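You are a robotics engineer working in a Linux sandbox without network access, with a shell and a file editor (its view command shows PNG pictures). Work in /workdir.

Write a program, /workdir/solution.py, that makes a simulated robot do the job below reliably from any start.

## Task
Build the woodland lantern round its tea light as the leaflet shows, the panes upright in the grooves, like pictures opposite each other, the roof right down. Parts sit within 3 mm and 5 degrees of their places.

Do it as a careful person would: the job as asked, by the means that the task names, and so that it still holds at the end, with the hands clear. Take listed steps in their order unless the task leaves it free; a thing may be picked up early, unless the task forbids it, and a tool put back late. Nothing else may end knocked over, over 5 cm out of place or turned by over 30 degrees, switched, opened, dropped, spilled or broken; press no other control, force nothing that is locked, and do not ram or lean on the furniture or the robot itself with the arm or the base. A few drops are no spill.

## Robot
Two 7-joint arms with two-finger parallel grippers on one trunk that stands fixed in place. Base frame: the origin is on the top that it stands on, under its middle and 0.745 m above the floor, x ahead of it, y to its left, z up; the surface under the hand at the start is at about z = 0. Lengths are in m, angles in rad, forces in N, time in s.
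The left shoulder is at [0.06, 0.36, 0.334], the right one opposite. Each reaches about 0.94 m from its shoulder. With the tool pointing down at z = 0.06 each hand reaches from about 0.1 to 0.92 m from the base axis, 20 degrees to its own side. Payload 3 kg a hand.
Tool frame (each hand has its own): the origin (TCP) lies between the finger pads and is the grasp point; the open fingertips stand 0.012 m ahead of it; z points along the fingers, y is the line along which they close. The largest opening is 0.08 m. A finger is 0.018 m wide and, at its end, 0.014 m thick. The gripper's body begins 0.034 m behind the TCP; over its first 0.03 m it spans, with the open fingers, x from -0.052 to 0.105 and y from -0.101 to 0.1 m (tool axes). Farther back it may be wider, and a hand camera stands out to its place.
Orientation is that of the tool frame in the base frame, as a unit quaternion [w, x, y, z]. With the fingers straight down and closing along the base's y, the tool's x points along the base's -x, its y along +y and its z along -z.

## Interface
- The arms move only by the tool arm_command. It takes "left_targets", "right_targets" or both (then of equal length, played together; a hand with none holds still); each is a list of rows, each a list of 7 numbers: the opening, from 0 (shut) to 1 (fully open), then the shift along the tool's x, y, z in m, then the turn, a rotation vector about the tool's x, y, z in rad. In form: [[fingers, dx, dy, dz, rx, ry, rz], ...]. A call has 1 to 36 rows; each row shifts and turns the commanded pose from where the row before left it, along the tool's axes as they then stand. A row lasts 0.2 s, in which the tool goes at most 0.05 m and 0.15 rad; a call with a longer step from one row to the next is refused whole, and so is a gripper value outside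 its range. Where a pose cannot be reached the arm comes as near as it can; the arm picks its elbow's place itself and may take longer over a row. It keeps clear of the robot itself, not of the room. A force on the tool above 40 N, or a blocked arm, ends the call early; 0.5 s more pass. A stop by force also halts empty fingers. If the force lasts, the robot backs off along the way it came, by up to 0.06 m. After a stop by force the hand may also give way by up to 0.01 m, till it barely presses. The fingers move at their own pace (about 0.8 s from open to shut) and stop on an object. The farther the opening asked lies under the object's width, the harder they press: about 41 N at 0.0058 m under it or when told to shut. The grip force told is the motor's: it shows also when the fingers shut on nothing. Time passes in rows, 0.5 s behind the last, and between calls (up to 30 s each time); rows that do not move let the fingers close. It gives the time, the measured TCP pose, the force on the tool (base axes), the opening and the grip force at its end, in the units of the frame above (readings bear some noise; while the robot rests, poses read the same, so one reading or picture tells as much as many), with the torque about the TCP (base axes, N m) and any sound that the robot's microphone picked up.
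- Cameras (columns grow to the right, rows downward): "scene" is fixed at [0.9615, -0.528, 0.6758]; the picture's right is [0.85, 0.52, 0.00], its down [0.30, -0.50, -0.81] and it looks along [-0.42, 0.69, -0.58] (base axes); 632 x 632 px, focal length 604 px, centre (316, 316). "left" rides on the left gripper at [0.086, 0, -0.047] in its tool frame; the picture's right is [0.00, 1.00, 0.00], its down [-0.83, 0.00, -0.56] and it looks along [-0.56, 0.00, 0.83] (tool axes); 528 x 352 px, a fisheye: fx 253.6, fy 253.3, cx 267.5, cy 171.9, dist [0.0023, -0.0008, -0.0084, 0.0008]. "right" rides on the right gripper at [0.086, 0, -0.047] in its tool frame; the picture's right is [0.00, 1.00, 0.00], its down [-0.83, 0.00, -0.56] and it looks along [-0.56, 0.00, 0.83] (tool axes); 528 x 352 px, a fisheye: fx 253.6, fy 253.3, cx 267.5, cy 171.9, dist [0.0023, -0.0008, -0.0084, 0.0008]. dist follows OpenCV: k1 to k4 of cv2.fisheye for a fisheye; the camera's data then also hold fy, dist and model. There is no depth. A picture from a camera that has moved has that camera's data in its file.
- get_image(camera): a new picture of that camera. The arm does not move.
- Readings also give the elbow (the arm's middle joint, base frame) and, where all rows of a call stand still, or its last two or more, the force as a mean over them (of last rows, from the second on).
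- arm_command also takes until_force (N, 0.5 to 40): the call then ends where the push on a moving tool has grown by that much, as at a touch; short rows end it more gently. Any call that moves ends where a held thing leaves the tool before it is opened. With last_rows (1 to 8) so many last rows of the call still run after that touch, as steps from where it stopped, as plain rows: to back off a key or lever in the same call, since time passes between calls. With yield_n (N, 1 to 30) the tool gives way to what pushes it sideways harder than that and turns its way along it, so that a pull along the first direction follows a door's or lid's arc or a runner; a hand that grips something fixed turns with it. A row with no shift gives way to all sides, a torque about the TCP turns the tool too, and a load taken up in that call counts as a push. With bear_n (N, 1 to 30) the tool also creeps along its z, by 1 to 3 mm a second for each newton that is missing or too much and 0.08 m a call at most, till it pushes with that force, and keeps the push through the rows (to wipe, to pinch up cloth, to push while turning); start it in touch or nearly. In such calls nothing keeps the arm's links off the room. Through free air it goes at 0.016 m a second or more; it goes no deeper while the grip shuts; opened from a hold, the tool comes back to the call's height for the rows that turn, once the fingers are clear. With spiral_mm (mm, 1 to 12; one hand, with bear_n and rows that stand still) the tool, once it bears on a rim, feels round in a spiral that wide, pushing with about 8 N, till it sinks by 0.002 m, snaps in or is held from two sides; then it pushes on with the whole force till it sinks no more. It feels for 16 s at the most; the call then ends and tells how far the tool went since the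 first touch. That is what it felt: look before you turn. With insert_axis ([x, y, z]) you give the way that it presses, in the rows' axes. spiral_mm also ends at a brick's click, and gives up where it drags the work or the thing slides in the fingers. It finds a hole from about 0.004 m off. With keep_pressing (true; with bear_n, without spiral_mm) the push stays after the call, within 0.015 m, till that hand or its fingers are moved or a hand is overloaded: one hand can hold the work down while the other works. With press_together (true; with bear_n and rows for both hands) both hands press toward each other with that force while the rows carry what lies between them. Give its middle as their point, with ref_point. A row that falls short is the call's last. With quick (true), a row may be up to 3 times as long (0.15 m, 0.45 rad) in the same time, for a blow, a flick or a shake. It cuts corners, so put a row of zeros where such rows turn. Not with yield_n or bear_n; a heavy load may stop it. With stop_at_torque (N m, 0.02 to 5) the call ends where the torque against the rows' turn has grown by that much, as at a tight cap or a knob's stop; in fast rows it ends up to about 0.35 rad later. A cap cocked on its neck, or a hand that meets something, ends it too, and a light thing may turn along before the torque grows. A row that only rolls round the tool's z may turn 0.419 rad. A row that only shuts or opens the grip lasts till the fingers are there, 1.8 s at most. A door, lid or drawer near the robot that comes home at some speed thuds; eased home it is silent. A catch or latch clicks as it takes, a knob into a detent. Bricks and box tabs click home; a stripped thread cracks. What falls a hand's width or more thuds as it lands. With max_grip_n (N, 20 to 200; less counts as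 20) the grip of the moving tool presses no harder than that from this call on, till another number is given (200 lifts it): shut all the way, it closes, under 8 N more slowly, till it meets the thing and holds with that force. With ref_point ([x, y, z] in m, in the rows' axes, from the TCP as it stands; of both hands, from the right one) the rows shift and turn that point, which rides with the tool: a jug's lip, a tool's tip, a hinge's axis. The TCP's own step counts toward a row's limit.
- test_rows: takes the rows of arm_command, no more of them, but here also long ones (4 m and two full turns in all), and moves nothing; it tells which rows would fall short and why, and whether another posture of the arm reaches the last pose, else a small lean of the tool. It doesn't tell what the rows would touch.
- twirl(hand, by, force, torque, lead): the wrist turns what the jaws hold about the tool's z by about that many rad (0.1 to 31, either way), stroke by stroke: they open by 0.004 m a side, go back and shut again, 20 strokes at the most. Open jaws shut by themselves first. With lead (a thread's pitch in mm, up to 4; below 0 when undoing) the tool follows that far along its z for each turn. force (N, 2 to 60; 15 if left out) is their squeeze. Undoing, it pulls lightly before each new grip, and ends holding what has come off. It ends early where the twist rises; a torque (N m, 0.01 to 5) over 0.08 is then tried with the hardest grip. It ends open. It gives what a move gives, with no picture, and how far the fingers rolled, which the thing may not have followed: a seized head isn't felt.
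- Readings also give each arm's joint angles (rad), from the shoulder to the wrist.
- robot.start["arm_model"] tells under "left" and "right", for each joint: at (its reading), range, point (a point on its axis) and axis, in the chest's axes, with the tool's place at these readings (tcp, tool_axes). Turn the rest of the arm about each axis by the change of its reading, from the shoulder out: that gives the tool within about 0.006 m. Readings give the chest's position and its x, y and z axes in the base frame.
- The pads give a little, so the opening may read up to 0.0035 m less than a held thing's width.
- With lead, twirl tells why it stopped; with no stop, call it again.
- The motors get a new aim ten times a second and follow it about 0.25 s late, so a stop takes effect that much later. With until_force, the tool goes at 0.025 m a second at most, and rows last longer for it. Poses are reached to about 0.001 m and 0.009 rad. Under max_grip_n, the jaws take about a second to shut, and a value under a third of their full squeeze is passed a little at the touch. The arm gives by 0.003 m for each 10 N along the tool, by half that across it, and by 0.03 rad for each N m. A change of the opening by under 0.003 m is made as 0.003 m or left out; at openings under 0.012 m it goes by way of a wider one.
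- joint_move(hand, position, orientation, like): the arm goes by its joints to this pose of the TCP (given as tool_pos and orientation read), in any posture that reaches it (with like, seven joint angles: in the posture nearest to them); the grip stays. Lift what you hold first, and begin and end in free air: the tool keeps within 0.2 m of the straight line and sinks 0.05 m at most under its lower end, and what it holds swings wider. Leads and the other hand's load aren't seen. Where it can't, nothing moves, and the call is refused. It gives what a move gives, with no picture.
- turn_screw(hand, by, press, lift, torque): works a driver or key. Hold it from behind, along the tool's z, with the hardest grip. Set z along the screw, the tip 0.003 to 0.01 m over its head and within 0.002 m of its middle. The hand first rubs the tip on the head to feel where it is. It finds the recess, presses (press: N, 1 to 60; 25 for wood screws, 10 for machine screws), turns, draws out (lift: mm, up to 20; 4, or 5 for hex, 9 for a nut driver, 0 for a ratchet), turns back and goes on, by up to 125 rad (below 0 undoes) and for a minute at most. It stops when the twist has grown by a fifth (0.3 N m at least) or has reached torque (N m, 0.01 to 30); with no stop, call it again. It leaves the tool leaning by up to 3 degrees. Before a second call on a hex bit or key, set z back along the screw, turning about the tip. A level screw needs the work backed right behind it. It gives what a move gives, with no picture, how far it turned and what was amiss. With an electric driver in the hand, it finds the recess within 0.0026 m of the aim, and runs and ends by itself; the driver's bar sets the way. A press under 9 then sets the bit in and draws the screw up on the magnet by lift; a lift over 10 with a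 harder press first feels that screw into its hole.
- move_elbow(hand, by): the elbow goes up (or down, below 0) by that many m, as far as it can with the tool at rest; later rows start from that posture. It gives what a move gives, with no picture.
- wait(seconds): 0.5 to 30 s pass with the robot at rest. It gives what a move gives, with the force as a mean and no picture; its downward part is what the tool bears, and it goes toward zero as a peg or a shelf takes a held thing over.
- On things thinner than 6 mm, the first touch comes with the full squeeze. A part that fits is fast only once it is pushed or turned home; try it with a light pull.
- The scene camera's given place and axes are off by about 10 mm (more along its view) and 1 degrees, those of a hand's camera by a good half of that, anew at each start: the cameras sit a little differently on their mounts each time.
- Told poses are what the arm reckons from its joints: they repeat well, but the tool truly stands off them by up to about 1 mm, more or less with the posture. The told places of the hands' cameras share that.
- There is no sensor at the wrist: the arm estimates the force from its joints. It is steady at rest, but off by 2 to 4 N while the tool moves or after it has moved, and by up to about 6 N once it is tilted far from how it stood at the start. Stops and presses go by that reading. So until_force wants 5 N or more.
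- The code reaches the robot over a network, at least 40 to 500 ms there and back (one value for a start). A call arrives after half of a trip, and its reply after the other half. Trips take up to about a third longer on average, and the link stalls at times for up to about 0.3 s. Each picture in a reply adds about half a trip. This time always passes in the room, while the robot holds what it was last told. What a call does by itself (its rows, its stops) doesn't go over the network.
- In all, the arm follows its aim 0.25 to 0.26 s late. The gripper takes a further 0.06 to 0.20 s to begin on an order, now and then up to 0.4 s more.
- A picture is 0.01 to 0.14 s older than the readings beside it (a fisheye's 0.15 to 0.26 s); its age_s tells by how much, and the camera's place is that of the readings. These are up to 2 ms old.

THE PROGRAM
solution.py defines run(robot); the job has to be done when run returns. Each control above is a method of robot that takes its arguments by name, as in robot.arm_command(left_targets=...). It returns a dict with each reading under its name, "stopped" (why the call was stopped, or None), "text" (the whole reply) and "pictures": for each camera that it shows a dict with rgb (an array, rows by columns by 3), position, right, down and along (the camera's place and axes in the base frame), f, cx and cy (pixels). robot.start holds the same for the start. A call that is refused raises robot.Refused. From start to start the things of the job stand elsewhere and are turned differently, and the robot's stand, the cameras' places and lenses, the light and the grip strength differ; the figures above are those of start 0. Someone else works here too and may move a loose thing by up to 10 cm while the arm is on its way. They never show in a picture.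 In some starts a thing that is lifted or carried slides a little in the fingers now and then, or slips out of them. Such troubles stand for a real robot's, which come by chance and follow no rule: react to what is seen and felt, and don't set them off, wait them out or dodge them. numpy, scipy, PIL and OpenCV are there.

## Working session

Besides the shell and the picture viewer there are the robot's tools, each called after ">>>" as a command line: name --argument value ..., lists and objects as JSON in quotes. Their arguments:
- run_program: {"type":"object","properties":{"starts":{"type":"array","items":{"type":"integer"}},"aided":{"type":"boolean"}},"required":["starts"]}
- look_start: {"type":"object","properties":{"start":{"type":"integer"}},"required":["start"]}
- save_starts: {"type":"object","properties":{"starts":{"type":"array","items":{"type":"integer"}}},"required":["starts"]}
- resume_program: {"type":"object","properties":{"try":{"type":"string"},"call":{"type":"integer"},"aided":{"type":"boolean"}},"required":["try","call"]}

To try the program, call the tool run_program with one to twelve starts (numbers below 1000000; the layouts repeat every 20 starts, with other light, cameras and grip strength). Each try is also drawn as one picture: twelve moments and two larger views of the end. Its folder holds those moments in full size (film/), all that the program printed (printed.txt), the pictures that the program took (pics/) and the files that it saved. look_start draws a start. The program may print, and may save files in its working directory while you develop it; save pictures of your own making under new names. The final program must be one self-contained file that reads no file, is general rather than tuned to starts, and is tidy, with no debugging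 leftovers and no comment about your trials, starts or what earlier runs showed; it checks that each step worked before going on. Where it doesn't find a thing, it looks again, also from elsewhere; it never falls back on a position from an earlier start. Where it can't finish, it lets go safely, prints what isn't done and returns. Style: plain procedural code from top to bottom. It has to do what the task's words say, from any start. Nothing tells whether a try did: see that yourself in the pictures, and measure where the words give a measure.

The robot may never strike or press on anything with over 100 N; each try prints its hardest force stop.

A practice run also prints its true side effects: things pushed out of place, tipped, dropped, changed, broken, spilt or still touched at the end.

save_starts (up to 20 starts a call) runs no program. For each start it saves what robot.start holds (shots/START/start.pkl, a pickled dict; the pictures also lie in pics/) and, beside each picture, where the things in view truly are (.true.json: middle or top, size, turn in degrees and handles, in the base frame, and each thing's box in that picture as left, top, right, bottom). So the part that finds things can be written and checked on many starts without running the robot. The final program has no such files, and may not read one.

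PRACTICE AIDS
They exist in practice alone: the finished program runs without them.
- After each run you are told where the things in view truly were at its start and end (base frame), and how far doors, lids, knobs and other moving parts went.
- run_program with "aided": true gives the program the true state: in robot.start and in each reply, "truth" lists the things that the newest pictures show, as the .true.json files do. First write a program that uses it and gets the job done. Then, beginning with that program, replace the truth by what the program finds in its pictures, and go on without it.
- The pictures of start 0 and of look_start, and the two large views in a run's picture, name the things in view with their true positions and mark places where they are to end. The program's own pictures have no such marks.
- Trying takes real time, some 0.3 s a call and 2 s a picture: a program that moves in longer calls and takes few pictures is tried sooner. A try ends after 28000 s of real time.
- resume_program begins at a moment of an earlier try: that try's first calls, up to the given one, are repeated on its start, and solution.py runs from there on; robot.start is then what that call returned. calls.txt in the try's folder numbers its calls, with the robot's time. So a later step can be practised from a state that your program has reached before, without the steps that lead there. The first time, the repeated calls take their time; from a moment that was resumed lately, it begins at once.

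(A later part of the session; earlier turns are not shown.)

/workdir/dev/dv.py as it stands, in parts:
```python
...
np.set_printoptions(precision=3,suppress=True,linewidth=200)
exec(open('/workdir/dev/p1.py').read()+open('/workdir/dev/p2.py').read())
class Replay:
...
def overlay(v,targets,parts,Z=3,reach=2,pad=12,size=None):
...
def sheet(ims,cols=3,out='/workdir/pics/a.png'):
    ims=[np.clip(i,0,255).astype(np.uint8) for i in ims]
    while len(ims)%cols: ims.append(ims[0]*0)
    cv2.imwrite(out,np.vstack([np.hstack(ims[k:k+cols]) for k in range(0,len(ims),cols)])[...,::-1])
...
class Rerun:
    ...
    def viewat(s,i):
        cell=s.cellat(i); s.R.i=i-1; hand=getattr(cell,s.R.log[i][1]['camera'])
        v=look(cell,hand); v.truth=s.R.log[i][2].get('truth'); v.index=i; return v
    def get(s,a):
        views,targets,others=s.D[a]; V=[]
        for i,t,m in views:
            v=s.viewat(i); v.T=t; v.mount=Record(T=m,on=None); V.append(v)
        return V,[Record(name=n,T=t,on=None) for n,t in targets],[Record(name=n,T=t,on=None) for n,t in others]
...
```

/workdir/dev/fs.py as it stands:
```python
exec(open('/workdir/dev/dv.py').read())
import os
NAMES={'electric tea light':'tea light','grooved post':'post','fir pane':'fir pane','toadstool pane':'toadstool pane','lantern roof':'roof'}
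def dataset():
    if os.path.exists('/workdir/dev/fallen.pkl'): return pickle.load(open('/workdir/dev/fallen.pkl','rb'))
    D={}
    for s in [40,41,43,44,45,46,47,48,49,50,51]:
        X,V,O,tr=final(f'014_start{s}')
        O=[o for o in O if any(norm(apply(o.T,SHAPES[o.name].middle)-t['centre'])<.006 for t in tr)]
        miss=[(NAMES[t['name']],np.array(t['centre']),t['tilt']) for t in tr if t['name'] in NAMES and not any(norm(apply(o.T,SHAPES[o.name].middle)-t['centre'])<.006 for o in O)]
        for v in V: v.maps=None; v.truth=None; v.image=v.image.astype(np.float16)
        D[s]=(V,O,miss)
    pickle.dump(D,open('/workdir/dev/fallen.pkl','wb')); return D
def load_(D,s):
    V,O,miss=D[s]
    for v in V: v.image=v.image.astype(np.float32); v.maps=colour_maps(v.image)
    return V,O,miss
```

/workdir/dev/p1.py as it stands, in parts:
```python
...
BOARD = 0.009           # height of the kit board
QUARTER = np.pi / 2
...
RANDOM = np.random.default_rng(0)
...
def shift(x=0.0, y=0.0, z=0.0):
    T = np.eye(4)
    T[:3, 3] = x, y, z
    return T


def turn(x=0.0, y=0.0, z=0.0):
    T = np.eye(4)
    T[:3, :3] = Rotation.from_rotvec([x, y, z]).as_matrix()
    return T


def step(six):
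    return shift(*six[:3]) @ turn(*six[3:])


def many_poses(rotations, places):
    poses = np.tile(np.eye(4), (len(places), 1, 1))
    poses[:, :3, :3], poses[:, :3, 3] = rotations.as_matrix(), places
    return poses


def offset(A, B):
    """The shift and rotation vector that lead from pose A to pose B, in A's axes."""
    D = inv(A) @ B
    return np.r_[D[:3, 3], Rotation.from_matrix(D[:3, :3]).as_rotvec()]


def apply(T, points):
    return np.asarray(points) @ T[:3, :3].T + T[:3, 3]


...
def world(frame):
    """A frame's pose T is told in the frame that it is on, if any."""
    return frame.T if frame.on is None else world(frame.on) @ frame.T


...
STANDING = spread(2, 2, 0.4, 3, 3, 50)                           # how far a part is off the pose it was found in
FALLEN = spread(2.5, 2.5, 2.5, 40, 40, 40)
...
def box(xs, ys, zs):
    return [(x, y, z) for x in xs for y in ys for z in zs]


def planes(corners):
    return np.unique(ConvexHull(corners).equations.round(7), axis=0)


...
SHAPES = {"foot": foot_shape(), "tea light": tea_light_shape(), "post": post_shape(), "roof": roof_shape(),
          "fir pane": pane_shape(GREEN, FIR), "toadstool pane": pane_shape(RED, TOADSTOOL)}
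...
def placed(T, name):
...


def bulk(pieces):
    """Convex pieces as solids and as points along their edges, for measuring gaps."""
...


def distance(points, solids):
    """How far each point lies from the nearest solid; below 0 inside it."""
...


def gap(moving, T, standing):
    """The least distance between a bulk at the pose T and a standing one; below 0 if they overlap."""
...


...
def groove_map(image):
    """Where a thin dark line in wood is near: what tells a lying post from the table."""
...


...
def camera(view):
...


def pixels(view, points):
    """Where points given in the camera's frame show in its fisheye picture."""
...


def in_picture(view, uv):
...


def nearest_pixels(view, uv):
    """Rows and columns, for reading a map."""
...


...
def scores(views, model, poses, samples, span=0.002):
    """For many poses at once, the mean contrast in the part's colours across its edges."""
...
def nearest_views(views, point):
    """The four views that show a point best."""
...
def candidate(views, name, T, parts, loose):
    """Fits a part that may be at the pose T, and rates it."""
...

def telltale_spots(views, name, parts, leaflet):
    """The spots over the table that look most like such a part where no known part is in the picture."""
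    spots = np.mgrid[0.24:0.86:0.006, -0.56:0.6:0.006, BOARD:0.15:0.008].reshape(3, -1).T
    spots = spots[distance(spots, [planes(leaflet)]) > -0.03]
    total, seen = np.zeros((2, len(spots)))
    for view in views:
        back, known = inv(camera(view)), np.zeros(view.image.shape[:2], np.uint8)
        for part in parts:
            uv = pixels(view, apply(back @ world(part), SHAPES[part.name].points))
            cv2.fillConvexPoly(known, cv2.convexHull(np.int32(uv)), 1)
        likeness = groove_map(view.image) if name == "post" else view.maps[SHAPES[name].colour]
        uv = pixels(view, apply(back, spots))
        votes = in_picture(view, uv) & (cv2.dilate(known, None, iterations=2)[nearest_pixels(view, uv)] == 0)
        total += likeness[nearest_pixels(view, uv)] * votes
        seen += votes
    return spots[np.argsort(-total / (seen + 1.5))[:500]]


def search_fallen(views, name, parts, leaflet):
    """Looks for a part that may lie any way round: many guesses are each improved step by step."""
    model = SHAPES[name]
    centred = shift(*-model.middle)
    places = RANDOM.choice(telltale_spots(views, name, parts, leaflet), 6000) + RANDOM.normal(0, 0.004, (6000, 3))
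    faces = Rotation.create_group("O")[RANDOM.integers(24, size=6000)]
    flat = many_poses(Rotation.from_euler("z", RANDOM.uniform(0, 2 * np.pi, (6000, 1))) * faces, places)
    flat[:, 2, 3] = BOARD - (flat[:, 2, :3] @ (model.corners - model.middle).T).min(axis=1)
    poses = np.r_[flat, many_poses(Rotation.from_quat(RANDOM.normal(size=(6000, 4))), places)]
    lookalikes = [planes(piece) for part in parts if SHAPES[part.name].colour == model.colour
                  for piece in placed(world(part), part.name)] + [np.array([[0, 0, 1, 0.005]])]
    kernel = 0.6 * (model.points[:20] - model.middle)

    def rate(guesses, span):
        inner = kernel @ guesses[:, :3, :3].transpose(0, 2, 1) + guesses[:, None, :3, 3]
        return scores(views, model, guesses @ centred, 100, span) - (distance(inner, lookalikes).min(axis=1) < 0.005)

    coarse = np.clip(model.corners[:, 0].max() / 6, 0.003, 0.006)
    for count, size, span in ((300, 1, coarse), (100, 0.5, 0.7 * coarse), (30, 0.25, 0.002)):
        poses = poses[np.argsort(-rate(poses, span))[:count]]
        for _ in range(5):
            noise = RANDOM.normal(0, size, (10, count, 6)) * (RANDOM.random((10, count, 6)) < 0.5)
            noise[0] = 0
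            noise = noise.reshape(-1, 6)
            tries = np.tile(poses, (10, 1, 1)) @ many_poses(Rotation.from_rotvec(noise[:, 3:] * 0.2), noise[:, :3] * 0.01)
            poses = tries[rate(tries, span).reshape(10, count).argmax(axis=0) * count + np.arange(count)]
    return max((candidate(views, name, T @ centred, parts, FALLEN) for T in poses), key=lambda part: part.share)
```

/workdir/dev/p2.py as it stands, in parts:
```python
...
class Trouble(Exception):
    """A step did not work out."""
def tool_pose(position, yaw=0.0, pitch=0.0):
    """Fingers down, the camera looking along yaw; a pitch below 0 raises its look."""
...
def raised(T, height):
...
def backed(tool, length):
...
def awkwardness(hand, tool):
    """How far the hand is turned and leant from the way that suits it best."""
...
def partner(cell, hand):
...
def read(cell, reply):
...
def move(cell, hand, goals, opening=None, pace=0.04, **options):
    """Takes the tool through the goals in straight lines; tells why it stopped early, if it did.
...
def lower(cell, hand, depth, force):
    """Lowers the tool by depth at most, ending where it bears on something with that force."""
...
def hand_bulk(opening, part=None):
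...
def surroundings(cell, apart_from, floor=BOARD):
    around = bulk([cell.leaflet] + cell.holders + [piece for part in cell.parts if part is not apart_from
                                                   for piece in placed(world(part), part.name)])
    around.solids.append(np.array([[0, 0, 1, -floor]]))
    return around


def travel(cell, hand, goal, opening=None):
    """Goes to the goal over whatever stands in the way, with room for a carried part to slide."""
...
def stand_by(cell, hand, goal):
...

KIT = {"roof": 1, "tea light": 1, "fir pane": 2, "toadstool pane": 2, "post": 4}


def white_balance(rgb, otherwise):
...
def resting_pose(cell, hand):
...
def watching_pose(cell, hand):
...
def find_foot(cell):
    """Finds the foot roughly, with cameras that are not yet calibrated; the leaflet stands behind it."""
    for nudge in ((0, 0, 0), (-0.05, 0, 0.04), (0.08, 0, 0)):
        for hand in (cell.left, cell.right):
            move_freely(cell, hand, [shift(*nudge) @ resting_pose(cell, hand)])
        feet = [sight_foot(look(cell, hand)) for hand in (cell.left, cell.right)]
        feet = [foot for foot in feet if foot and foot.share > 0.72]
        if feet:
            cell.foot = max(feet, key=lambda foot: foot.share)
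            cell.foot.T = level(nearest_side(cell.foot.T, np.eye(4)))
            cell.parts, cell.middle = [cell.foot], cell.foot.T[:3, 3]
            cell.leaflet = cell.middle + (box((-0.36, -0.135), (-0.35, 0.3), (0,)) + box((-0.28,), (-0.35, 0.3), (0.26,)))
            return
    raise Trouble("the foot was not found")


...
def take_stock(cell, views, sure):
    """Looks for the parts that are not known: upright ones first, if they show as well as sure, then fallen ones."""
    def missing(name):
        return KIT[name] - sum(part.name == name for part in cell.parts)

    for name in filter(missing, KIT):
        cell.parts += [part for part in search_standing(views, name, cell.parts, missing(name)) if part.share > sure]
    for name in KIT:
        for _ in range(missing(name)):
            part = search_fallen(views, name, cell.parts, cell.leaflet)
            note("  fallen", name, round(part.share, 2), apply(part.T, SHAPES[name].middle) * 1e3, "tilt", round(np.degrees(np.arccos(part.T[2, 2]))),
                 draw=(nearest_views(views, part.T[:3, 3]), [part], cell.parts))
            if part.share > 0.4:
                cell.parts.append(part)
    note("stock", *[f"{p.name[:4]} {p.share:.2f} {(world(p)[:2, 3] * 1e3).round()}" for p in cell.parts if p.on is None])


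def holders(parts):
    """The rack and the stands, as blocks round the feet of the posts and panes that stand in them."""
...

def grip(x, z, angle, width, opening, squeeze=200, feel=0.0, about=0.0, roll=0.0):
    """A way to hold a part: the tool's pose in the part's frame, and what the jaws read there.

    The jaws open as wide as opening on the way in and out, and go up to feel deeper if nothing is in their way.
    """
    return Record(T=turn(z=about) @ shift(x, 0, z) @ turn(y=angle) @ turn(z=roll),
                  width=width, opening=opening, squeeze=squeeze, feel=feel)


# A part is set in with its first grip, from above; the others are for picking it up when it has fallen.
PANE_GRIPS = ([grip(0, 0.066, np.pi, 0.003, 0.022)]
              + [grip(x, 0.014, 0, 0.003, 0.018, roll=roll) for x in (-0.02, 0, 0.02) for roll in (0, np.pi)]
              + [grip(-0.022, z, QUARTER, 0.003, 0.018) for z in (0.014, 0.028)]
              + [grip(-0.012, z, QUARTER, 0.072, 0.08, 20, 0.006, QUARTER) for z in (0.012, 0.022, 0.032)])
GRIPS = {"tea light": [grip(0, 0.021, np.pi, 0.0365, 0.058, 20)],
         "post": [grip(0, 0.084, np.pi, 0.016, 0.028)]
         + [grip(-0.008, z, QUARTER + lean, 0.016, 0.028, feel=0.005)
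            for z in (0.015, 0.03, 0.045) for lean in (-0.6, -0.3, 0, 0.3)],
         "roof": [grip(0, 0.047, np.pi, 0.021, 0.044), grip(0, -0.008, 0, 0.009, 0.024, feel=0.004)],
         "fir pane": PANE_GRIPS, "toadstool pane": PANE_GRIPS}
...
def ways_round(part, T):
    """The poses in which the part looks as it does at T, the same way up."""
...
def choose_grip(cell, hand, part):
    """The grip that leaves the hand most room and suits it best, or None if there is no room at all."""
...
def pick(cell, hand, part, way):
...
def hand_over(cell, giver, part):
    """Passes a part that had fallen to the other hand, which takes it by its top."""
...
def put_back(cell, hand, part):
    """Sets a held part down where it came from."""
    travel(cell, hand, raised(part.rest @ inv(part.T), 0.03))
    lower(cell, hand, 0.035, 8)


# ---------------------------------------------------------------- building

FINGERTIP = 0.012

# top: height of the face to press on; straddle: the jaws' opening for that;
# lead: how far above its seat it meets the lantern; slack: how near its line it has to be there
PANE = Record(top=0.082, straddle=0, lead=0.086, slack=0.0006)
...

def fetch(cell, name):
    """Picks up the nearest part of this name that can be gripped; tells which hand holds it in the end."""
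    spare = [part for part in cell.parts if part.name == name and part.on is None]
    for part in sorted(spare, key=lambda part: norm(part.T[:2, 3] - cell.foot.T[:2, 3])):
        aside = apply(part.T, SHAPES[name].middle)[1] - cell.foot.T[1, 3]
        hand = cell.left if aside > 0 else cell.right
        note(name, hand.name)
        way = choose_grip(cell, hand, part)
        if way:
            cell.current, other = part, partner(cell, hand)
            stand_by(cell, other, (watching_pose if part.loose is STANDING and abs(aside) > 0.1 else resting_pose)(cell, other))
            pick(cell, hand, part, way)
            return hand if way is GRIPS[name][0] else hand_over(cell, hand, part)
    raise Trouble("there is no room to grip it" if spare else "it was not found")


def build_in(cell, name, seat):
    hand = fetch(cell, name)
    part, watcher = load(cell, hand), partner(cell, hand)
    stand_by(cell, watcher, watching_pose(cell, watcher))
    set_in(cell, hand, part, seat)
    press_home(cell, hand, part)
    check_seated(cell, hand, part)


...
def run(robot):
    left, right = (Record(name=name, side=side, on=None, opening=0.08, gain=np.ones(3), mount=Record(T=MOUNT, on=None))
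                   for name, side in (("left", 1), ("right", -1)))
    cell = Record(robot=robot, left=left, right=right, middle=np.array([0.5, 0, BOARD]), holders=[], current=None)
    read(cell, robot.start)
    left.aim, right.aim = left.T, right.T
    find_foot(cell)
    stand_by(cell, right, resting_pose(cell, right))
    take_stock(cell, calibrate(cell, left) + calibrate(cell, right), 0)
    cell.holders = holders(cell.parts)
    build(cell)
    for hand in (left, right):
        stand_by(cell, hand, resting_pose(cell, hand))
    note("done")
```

View /workdir/pics/a.png

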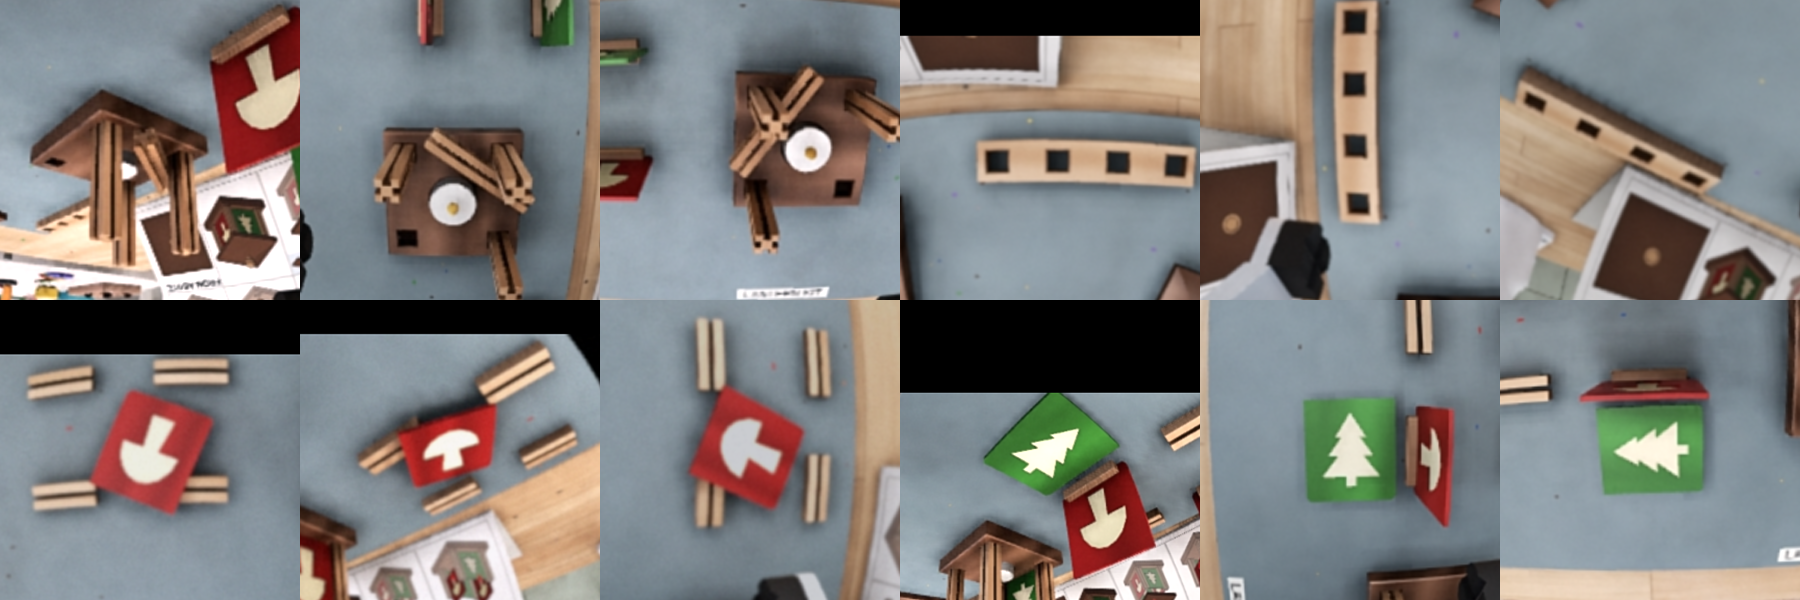

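```bash
cd /workdir && python3 - <<'EOF'
def patch(f,pairs):
    s=open(f).read()
    for a,b in pairs:
        assert s.count(a)==1,a
        s=s.replace(a,b)
    open(f,'w').write(s)
patch('dev/p1.py',[
('''def telltale_spots(views, name, parts, leaflet):
    """The spots over the table that look most like such a part where no known part is in the picture."""
    spots = np.mgrid[0.24:0.86:0.006, -0.56:0.6:0.006, BOARD:0.15:0.008].reshape(3, -1).T
    spots = spots[distance(spots, [planes(leaflet)]) > -0.03]
''','''def telltale_spots(views, name, lookalikes, taken):
    """The free spots over the table that look most like such a part, leaving its known lookalikes aside."""
    spots = np.mgrid[0.24:0.86:0.006, -0.56:0.6:0.006, BOARD:0.15:0.008].reshape(3, -1).T
    spots = spots[distance(spots, taken) > 0.005]
'''),
('''        for part in parts:
            uv = pixels(view, apply(back @''','''        for part in lookalikes:
            uv = pixels(view, apply(back @'''),
('def search_fallen(views, name, parts, leaflet):','def search_fallen(views, name, parts, fixtures):'),
('''    places = RANDOM.choice(telltale_spots(views, name, parts, leaflet), 6000) + RANDOM.normal(0, 0.004, (6000, 3))
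    faces = Rotation.create_group("O")[RANDOM.integers(24, size=6000)]
    flat = many_poses(Rotation.from_euler("z", RANDOM.uniform(0, 2 * np.pi, (6000, 1))) * faces, places)
    flat[:, 2, 3] = BOARD - (flat[:, 2, :3] @ (model.corners - model.middle).T).min(axis=1)
    poses = np.r_[flat, many_poses(Rotation.from_quat(RANDOM.normal(size=(6000, 4))), places)]
    lookalikes = [planes(piece) for part in parts if SHAPES[part.name].colour == model.colour
                  for piece in placed(world(part), part.name)] + [np.array([[0, 0, 1, 0.005]])]
''','''    lookalikes = [part for part in parts if SHAPES[part.name].colour == model.colour]
    taken = [planes(piece) for part in lookalikes for piece in placed(world(part), part.name)]
    taken += [planes(piece) + (0, 0, 0, 0.008) for piece in fixtures] + [np.array([[0, 0, 1, 0.005]])]
    places = RANDOM.choice(telltale_spots(views, name, lookalikes, taken), 12000) + RANDOM.normal(0, 0.004, (12000, 3))
    faces = Rotation.create_group("O")[RANDOM.integers(24, size=12000)]
    flat = many_poses(Rotation.from_euler("z", RANDOM.uniform(0, 2 * np.pi, (12000, 1))) * faces, places)
    flat[::2, 2, 3] = BOARD - (flat[::2, 2, :3] @ (model.corners - model.middle).T).min(axis=1)
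    poses = np.r_[flat, many_poses(Rotation.from_quat(RANDOM.normal(size=(12000, 4))), places)]
'''),
('(distance(inner, lookalikes).min(axis=1) < 0.005)','(distance(inner, taken).min(axis=1) < 0.005)'),
])
patch('dev/p2.py',[
('bulk([cell.leaflet] + cell.holders + [piece for part in cell.parts if part is not apart_from\n                                                   for piece in placed(world(part), part.name)])',
 'bulk(cell.fixtures + [piece for part in cell.parts if part is not apart_from\n                                   for piece in placed(world(part), part.name)])'),
('''            cell.leaflet = cell.middle + (box((-0.36, -0.135), (-0.35, 0.3), (0,)) + box((-0.28,), (-0.35, 0.3), (0.26,)))
''','''            cell.fixtures = [cell.middle + LEAFLET]
'''),
('''KIT = {"roof": 1, "tea light": 1, "fir pane": 2, "toadstool pane": 2, "post": 4}
''','''KIT = {"roof": 1, "tea light": 1, "fir pane": 2, "toadstool pane": 2, "post": 4}
LEAFLET = box((-0.36, -0.135), (-0.35, 0.3), (-0.03,)) + box((-0.28,), (-0.35, 0.3), (0.26,))    # its room, from the foot
'''),
('search_fallen(views, name, cell.parts, cell.leaflet)','search_fallen(views, name, cell.parts, cell.fixtures)'),
('holders=[], ',''),('cell.holders = holders(cell.parts)','cell.fixtures += holders(cell.parts)'),
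('grip(0, 0.066, np.pi, 0.003, 0.022)','grip(0, 0.066, np.pi, 0.003, 0.018)'),
('0.072, 0.08, 20, 0.006, QUARTER','0.072, 0.08, 20, 0.005, QUARTER'),
('''# ---------------------------------------------------------------- building
''','''def drag(cell, hand, part):
    """Draws a lying part to a roomier place with the fingertips; tells whether there was a way to."""
    model, around = SHAPES[part.name], surroundings(cell, part, -0.02)
    body, closed = bulk(placed(part.T, part.name)), hand_bulk(0)
    tall, middle = around.points[around.points[:, 2] > 0.04], apply(part.T, model.middle)

    def roominess(way):
        return min(norm(tall[:, :2] - (middle + way)[:2], axis=1).min(), 0.13) + min(gap(body, shift(*way), around), 0.03)

    def tightest(moving, T, way):
        return min(gap(moving, shift(*way * share) @ T, around) for share in np.linspace(0, 1, 7))

    ways = [length * turn(z=k * np.pi / 8)[:3, 0] for k in range(16) for length in (0.03, 0.06, 0.09, 0.12)]
    ways = [way for way in ways if (abs(middle + way - cell.middle - (0.035, 0, 0))[:2] < (0.125, 0.33)).all()
            and roominess(way) > roominess(0 * way) + 0.01
            and tightest(body, np.eye(4), way) > min(gap(body, np.eye(4), around), 0) - 0.002]
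    touches = apply(part.T, model.middle + 0.7 * (model.points[:12] - model.middle)) + (0, 0, model.corners[:, 1].max())
    tools = [backed(tool_pose(touch, k * np.pi / 8, pitch), FINGERTIP)
             for touch in touches for k in range(16) for pitch in (-0.4, 0, 0.4)]
    tools = [T for T in tools if tightest(closed, T, np.array([0, 0, 0.03])) > 0.004]
    tools.sort(key=lambda T: norm(T[:2, 3] - middle[:2]) / 0.01 + awkwardness(hand, T))
    note("  drag", len(ways), len(tools))
    if body.points[:, 2].max() > 0.065:
        return False
    for way in sorted(ways, key=lambda way: 0.1 * norm(way) - roominess(way))[:12]:
        for tool in tools[:60]:
            if tightest(closed, tool, way) > 0.004:
                travel(cell, hand, raised(tool, 0.03), 0)
                move(cell, hand, [raised(tool, 0.012)])
                lower(cell, hand, 0.025, 6)
                stopped = move(cell, hand, [shift(*way) @ hand.aim], pace=0.008, bear_n=6)
                note("  dragged", way * 1e3, stopped, hand.force, offset(hand.aim, hand.T) * 1e3)
                hand.aim = hand.T
                return True
    return False


def take_out(cell, part):
    """Takes a part that is in the way out of the lantern again, back to where it came from."""
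    home, hand = part.rest, hand_for(cell, part.rest[:3, 3])
    part.T, part.on, part.loose = world(part), None, STANDING
    way = choose_grip(cell, hand, part)
    if way is GRIPS[part.name][0]:
        pick(cell, hand, part, way)
        part.rest = min(ways_round(part, home), key=lambda T: awkwardness(hand, T @ way.T))


def hand_for(cell, point):
    return cell.left if point[1] > cell.foot.T[1, 3] else cell.right


def make_room(cell, hand, part):
    for each in (cell.left, cell.right):
        stand_by(cell, each, resting_pose(cell, each))
    built = [other for other in cell.parts if other.name == part.name and other.on is cell.foot]
    if not drag(cell, hand, part) and built:
        cell.current = min(built, key=lambda other: distance(apply(world(other), (0, 0, 0.03)), bulk(placed(part.T, part.name)).solids))
        take_out(cell, cell.current)


# ---------------------------------------------------------------- building

'''),
('FINGERTIP = 0.012\n\n',''),
('''def grip(x, z''','''FINGERTIP = 0.012


def grip(x, z'''),
])
s=open('dev/p2.py').read()
a=s.index('def fetch'); b=s.index('def build_in')
s=s[:a]+'''def fetch(cell, name):
    """Picks up the nearest part of this name that can be gripped; tells which hand holds it in the end."""
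    def place(part):
        return apply(part.T, SHAPES[name].middle)[:2] - cell.foot.T[:2, 3]

    spare = sorted((part for part in cell.parts if part.name == name and part.on is None), key=lambda p: norm(place(p)))
    for part in spare:
        hand = hand_for(cell, apply(part.T, SHAPES[name].middle))
        note(name, hand.name)
        cell.current, other, way = part, partner(cell, hand), choose_grip(cell, hand, part)
        if way:
            apart = part.loose is STANDING and abs(place(part)[1]) > 0.1
            stand_by(cell, other, watching_pose(cell, other) if apart else resting_pose(cell, other))
            pick(cell, hand, part, way)
            return hand if way is GRIPS[name][0] else hand_over(cell, hand, part)
        if part is spare[-1] or norm(place(part)) < 0.09:
            make_room(cell, hand, part)
            raise Trouble("there is no room to grip it")
    raise Trouble("it was not found")


'''+s[b:]
s=s.replace('''    travel(cell, hand, raised(part.rest @ inv(part.T), 0.03))
    lower(cell, hand, 0.035, 8)''','''    travel(cell, hand, raised(part.rest @ inv(part.T), 0.03))
    lower(cell, hand, 0.033, 8)''')
open('dev/p2.py','w').write(s)
EOF
cat >> dev/fs.py <<'EOF'
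def cases(prefix):
    """(label, views, known parts, fixtures, name, true centre, tilt) for each first search after a trouble"""
    for d in sorted(glob.glob(f'/workdir/runs/{prefix}*')):
        run=d.split('/')[-1]; X=Rerun(run); mounts={}; seen=set()
        for a,(views,_,_) in X.D.items():
            for i,t,m in views: mounts[X.R.log[i][1]['camera']]=m
        t0=X.R.start['truth']; F=np.array([t['centre'] for t in t0 if 'foot' in t['name']][0])*(1,1,0)+(0,0,BOARD)
        first=[Record(name=NAMES[t['name']],T=shift(*t['centre'][:2],BOARD)) for t in t0 if t['name'] in NAMES]
        for l in open(d+'/log.txt'):
            if ' fallen ' not in l: continue
            a=int(l.split()[0]); _,T,O=X.D[a]; O=[Record(name=n,T=t,on=None) for n,t in O]; V=[]
            for i in [i for i in range(a) if X.R.log[i][0]=='get_image'][-8:]:
                v=X.viewat(i); v.mount=Record(T=mounts[X.R.log[i][1]['camera']],on=None); V.append(v)
            tr={tuple(np.round(t['centre'],2)):t for v in V for t in v.truth if NAMES.get(t['name'])==T[0][0] and not any(norm(apply(o.T,SHAPES[o.name].middle)-t['centre'])<.006 for o in O)}
            for k,t in tr.items():
                if (k,len(O)) in seen: continue
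                seen.add((k,len(O))); yield f'{run}:{a}',V,O,[F+LEAFLET]+holders(first),T[0][0],np.array(t['centre']),t['tilt']
EOF
cat > dev/z.py <<'EOF'
exec(open('/workdir/dev/fs.py').read())
def note(*a,**k): pass
for lab,V,O,fx,name,c,tilt in cases('016'):
    r=[search_fallen(V,name,O,fx) for k in range(2)]
    print(lab,name,tilt,*[f'{p.share:.2f}/{norm(apply(p.T,SHAPES[name].middle)-c)*1e3:.0f}/{np.degrees(np.arccos(p.T[2,2])):.0f}' for p in r])
D=dataset()
for s in D:
    V,O,miss=load_(D,s); out=[]
    F=O[0].T[:3,3]; fx=[F+LEAFLET]+holders([Record(name='post',T=shift(*F+(-.08,.146+.046*k,0))) for k in range(4)]+[Record(name='fir pane',T=shift(*F+(x,y,0))) for x in (-.075,.02) for y in (-.165,-.27)])
    for name,c,tilt in miss:
        t=time.time(); p=search_fallen(V,name,O,fx)
        out.append(f'{name[:4]} {tilt}: {p.share:.2f}/{norm(apply(p.T,SHAPES[name].middle)-c)*1e3:.0f}')
    print(s,' | '.join(out),round(time.time()-t,1))
EOF
python3 dev/z.py
```

```text
016_start60:117 post 90 0.71/1/89 0.70/2/90
016_start61:145 post 96 0.42/21/91 0.64/3/97
016_start62:307 toadstool pane 83 0.94/1/83 0.94/1/83
016_start63:145 post 90 0.43/248/179 0.67/233/88
016_start63:271 fir pane 90 0.95/1/90 0.95/1/90
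40 post 0: 0.82/1 | fir  82: 0.93/1 | toad 104: 1.00/2 | roof 7: 0.67/1 4.7
41 tea  15: 0.76/2 | post 90: 0.75/2 | toad 90: 0.95/4 | fir  15: 0.74/2 | roof 140: 0.77/1 4.7
43 post 90: 0.60/1 | toad 89: 0.93/1 | fir  82: 0.43/0 | roof 5: 0.85/1 4.8
44 tea  0: 0.91/0 | post 0: 0.91/1 | fir  6: 0.78/2 | toad 90: 0.75/1 6.3
45 tea  90: 0.73/2 | post 80: 0.69/1 | toad 90: 0.87/2 | fir  98: 0.89/1 | roof 54: 0.71/1 4.5
46 post 90: 0.59/3 | fir  6: 0.72/1 | toad 92: 0.96/1 | roof 0: 0.87/1 4.8
47 post 0: 0.82/2 | fir  164: 0.74/1 | toad 6: 0.61/1 6.0
48 tea  0: 0.85/2 | post 90: 0.66/2 | toad 0: 0.83/2 | fir  90: 0.83/2 6.1
49 post 90: 0.55/1 | fir  167: 0.61/1 | toad 5: 0.53/1 | fir  0: 0.61/84 | roof 140: 0.81/0 5.1
50 post 90: 0.83/1 | fir  90: 0.80/1 | toad 0: 0.96/1 | roof 140: 0.74/2 4.8
51 post 90: 0.71/2 | fir  87: 0.88/2 | toad 50: 0.89/1 | roof 0: 0.94/1 4.9
```

```bash
cd /workdir && cat > dev/z.py <<'EOF'
exec(open('/workdir/dev/fs.py').read())
def note(*a,**k): pass
ims=[]
for lab,V,O,fx,name,c,tilt in cases('016_start6[13]'):
    if name!='post': continue
    r=[search_fallen(V,name,O,fx) for k in range(6)]
    print(lab,c,[(round(p.share,2),(apply(p.T,SHAPES[name].middle)*1e3).round().tolist(),round(scores(V,SHAPES[name],p.T[None],100)[0],2)) for p in r])
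    for p in (max(r,key=lambda p:p.share),min(r,key=lambda p:p.share)):
        ims+=[overlay(v,[p],O,size=(300,300),pad=30) for v in nearest_views(V,p.T[:3,3])[:3]]
sheet(ims,6)
EOF
python3 dev/z.py
```

```text
016_start61:145 [0.468 0.054 0.049] [(np.float64(0.46), [467.0, 34.0, 44.0], np.float64(0.14)), (np.float64(0.36), [454.0, -8.0, 65.0], np.float64(0.17)), (np.float64(0.42), [467.0, 34.0, 44.0], np.float64(0.13)), (np.float64(0.64), [470.0, 53.0, 48.0], np.float64(0.23)), (np.float64(0.41), [453.0, -9.0, 65.0], np.float64(0.12)), (np.float64(0.37), [454.0, -9.0, 58.0], np.float64(0.16))]
016_start63:145 [0.433 0.233 0.017] [(np.float64(0.43), [402.0, -9.0, 66.0], np.float64(0.14)), (np.float64(0.67), [446.0, 1.0, 14.0], np.float64(0.1)), (np.float64(0.4), [402.0, -8.0, 77.0], np.float64(0.15)), (np.float64(0.38), [402.0, -9.0, 66.0], np.float64(0.13)), (np.float64(0.33), [403.0, -8.0, 53.0], np.float64(0.12)), (np.float64(0.38), [401.0, -6.0, 82.0], np.float64(0.16))]
```

View /workdir/pics/a.png

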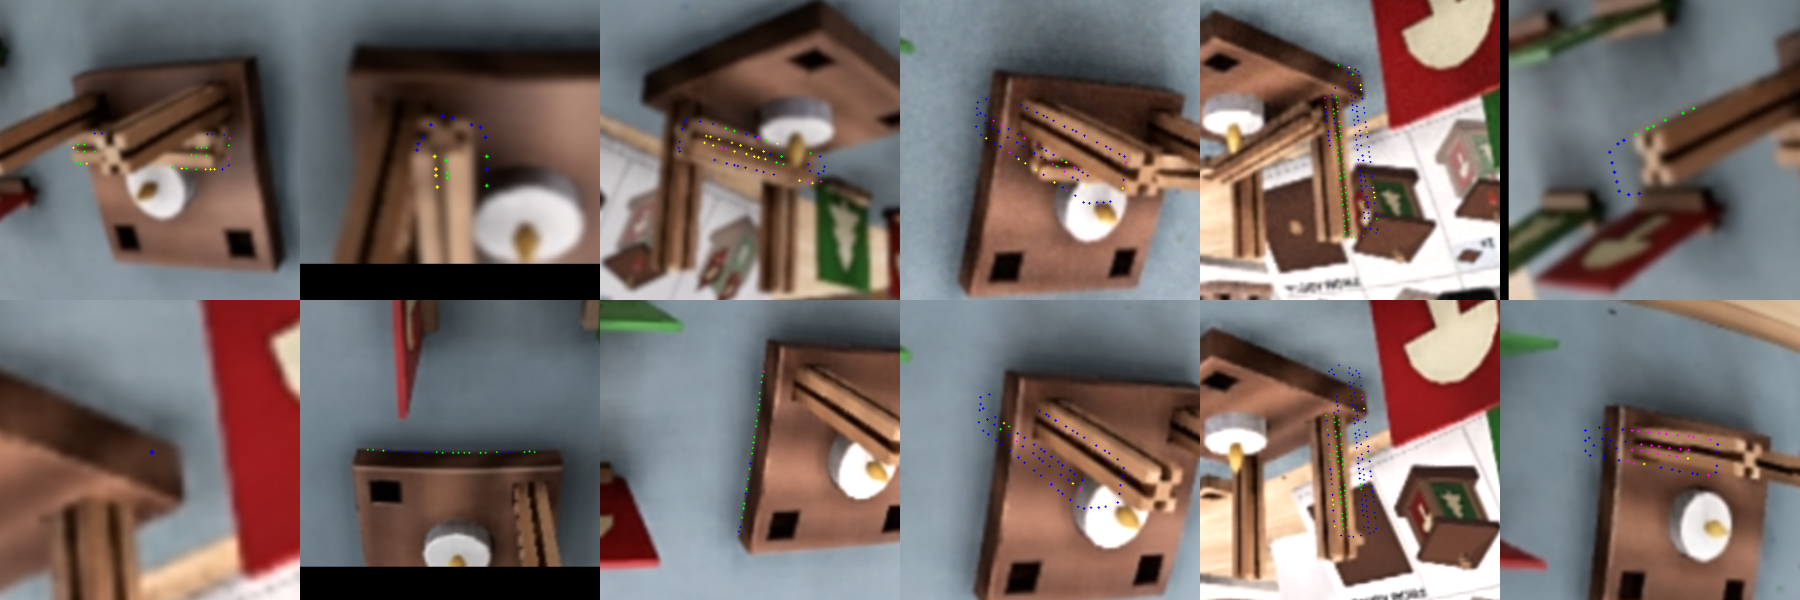

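```bash
cd /workdir && python3 - <<'EOF'
s=open('dev/p1.py').read()
a=s.index('def telltale_spots')
s=s[:a]+'''def masked_view(view, name, parts):
    """The view with only one map left: what looks like such a part and is none of the known ones."""
    colour, maps = SHAPES[name].colour, np.zeros_like(view.maps)
    maps[colour] = groove_map(view.image) if name == "post" else view.maps[colour]
    for part in parts:
        if SHAPES[part.name].colour == colour:
            uv = pixels(view, apply(inv(camera(view)) @ world(part), SHAPES[part.name].points))
            hull = cv2.convexHull(np.int32(uv))
            cv2.fillConvexPoly(maps[colour], hull, 0)
            cv2.polylines(maps[colour], [hull], True, 0, 7)
    return Record(**{**vars(view), "maps": maps})


def guesses(views, model, taken, count=12000):
    """Poses of a part's middle at the free spots where its colour shows most: on a face, and any way round."""
    spots = np.mgrid[0.24:0.86:0.006, -0.56:0.6:0.006, BOARD:0.15:0.008].reshape(3, -1).T
    spots = spots[distance(spots, taken) > 0]
    total, seen = np.zeros((2, len(spots)))
    for view in views:
        uv = pixels(view, apply(inv(camera(view)), spots))
        total += view.maps[model.colour][nearest_pixels(view, uv)] * in_picture(view, uv)
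        seen += in_picture(view, uv)
    places = RANDOM.choice(spots[np.argsort(-total / (seen + 1.5))[:800]], count) + RANDOM.normal(0, 0.004, (count, 3))
    faces = Rotation.create_group("O")[RANDOM.integers(24, size=count)]
    flat = many_poses(Rotation.from_euler("z", RANDOM.uniform(0, 2 * np.pi, (count, 1))) * faces, places)
    flat[::2, 2, 3] = BOARD - (flat[::2, 2, :3] @ (model.corners - model.middle).T).min(axis=1)
    return np.r_[flat, many_poses(Rotation.from_quat(RANDOM.normal(size=(count, 4))), places)]


def search_fallen(views, name, parts, fixtures):
    """Looks for a part that may lie any way round: many guesses are each improved step by step."""
    model, masked = SHAPES[name], [masked_view(view, name, parts) for view in views]
    centred, kernel = shift(*-model.middle), 0.6 * (model.points[:20] - model.middle)
    pieces = fixtures + [piece for part in parts for piece in placed(world(part), part.name)]
    taken = [planes(piece) + (0, 0, 0, 0.002) for piece in pieces] + [np.array([[0, 0, 1, 0]])]

    def rate(poses, span):
        inner = kernel @ poses[:, :3, :3].transpose(0, 2, 1) + poses[:, None, :3, 3]
        return scores(masked, model, poses @ centred, 100, span) - (distance(inner, taken).min(axis=1) < 0)

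    poses, coarse = guesses(masked, model, taken), np.clip(model.corners[:, 0].max() / 6, 0.004, 0.006)
    for count, size, span in ((300, 1, coarse), (100, 0.5, 0.8 * coarse), (40, 0.25, 0.5 * coarse)):
        poses = poses[np.argsort(-rate(poses, span))[:count]]
        for _ in range(5):
            noise = RANDOM.normal(0, size, (10 * count, 6)) * (RANDOM.random((10 * count, 6)) < 0.5)
            noise[:count] = 0
            tries = np.tile(poses, (10, 1, 1)) @ many_poses(Rotation.from_rotvec(0.2 * noise[:, 3:]), 0.01 * noise[:, :3])
            poses = tries[rate(tries, span).reshape(10, count).argmax(axis=0) * count + np.arange(count)]
    return max((candidate(views, name, T @ centred, parts, FALLEN) for T in poses), key=lambda part: part.share)
'''
open('dev/p1.py','w').write(s)
EOF
cat > dev/t6.py <<'EOF'
exec(open('/workdir/dev/fs.py').read())
def note(*a,**k): pass
def err(p,c): return f'{p.share:.2f}/{norm(apply(p.T,SHAPES[p.name].middle)-c)*1e3:.0f}'
for lab,V,O,fx,name,c,tilt in cases(sys.argv[1]):
    print(lab,name,tilt,*[err(search_fallen(V,name,O,fx),c) for k in range(3)])
D=dataset()
for s in D:
    V,O,miss=load_(D,s); out=[]
    F=O[0].T[:3,3]; fx=[F+LEAFLET]+holders([Record(name='post',T=shift(*F+(-.08,.146+.046*k,0))) for k in range(4)]+[Record(name='fir pane',T=shift(*F+(x,y,0))) for x in (-.075,.02) for y in (-.165,-.27)])
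    for name,c,tilt in miss:
        t=time.time(); out.append(f'{name[:4]} {tilt}: '+' '.join(err(search_fallen(V,name,O,fx),c) for k in range(1+(name=='post'))))
    print(s,' | '.join(out),round(time.time()-t,1))
EOF
python3 dev/t6.py 016
```

```text
016_start60:117 post 90 0.24/256 0.29/259 0.36/269
016_start61:145 post 96 0.22/288 0.19/289 0.16/173
016_start62:307 toadstool pane 83 0.94/1 0.94/1 0.94/1
016_start63:145 post 90 0.42/470 0.39/481 0.27/469
016_start63:271 fir pane 90 0.95/1 0.95/1 0.95/1
40 post 0: 0.81/1 0.81/1 | fir  82: 0.93/1 | toad 104: 1.00/2 | roof 7: 0.67/1 7.2
41 tea  15: 0.75/2 | post 90: 0.74/2 0.74/2 | toad 90: 0.95/3 | fir  15: 0.73/2 | roof 140: 0.74/0 5.9
43 post 90: 0.60/0 0.59/1 | toad 89: 0.93/1 | fir  82: 0.42/0 | roof 5: 0.85/1 6.7
44 tea  0: 0.91/1 | post 0: 0.91/1 0.92/1 | fir  6: 0.77/2 | toad 90: 0.76/1 8.0
45 tea  90: 0.51/11 | post 80: 0.24/458 0.23/458 | toad 90: 0.87/2 | fir  98: 0.89/1 | roof 54: 0.68/1 5.8
46 post 90: 0.59/3 0.59/3 | fir  6: 0.73/0 | toad 92: 0.96/1 | roof 0: 0.87/1 6.7
47 post 0: 0.82/2 0.83/2 | fir  164: 0.75/1 | toad 6: 0.61/1 8.6
48 tea  0: 0.85/2 | post 90: 0.66/2 0.66/2 | toad 0: 0.85/2 | fir  90: 0.83/2 7.7
49 post 90: 0.25/118 0.29/124 | fir  167: 0.62/1 | toad 5: 0.53/1 | fir  0: 0.61/84 | roof 140: 0.80/0 6.3
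50 post 90: 0.85/1 0.86/1 | fir  90: 0.79/0 | toad 0: 0.96/1 | roof 140: 0.73/2 6.6
51 post 90: 0.71/2 0.69/2 | fir  87: 0.88/2 | toad 50: 0.89/1 | roof 0: 0.94/1 6.7
```

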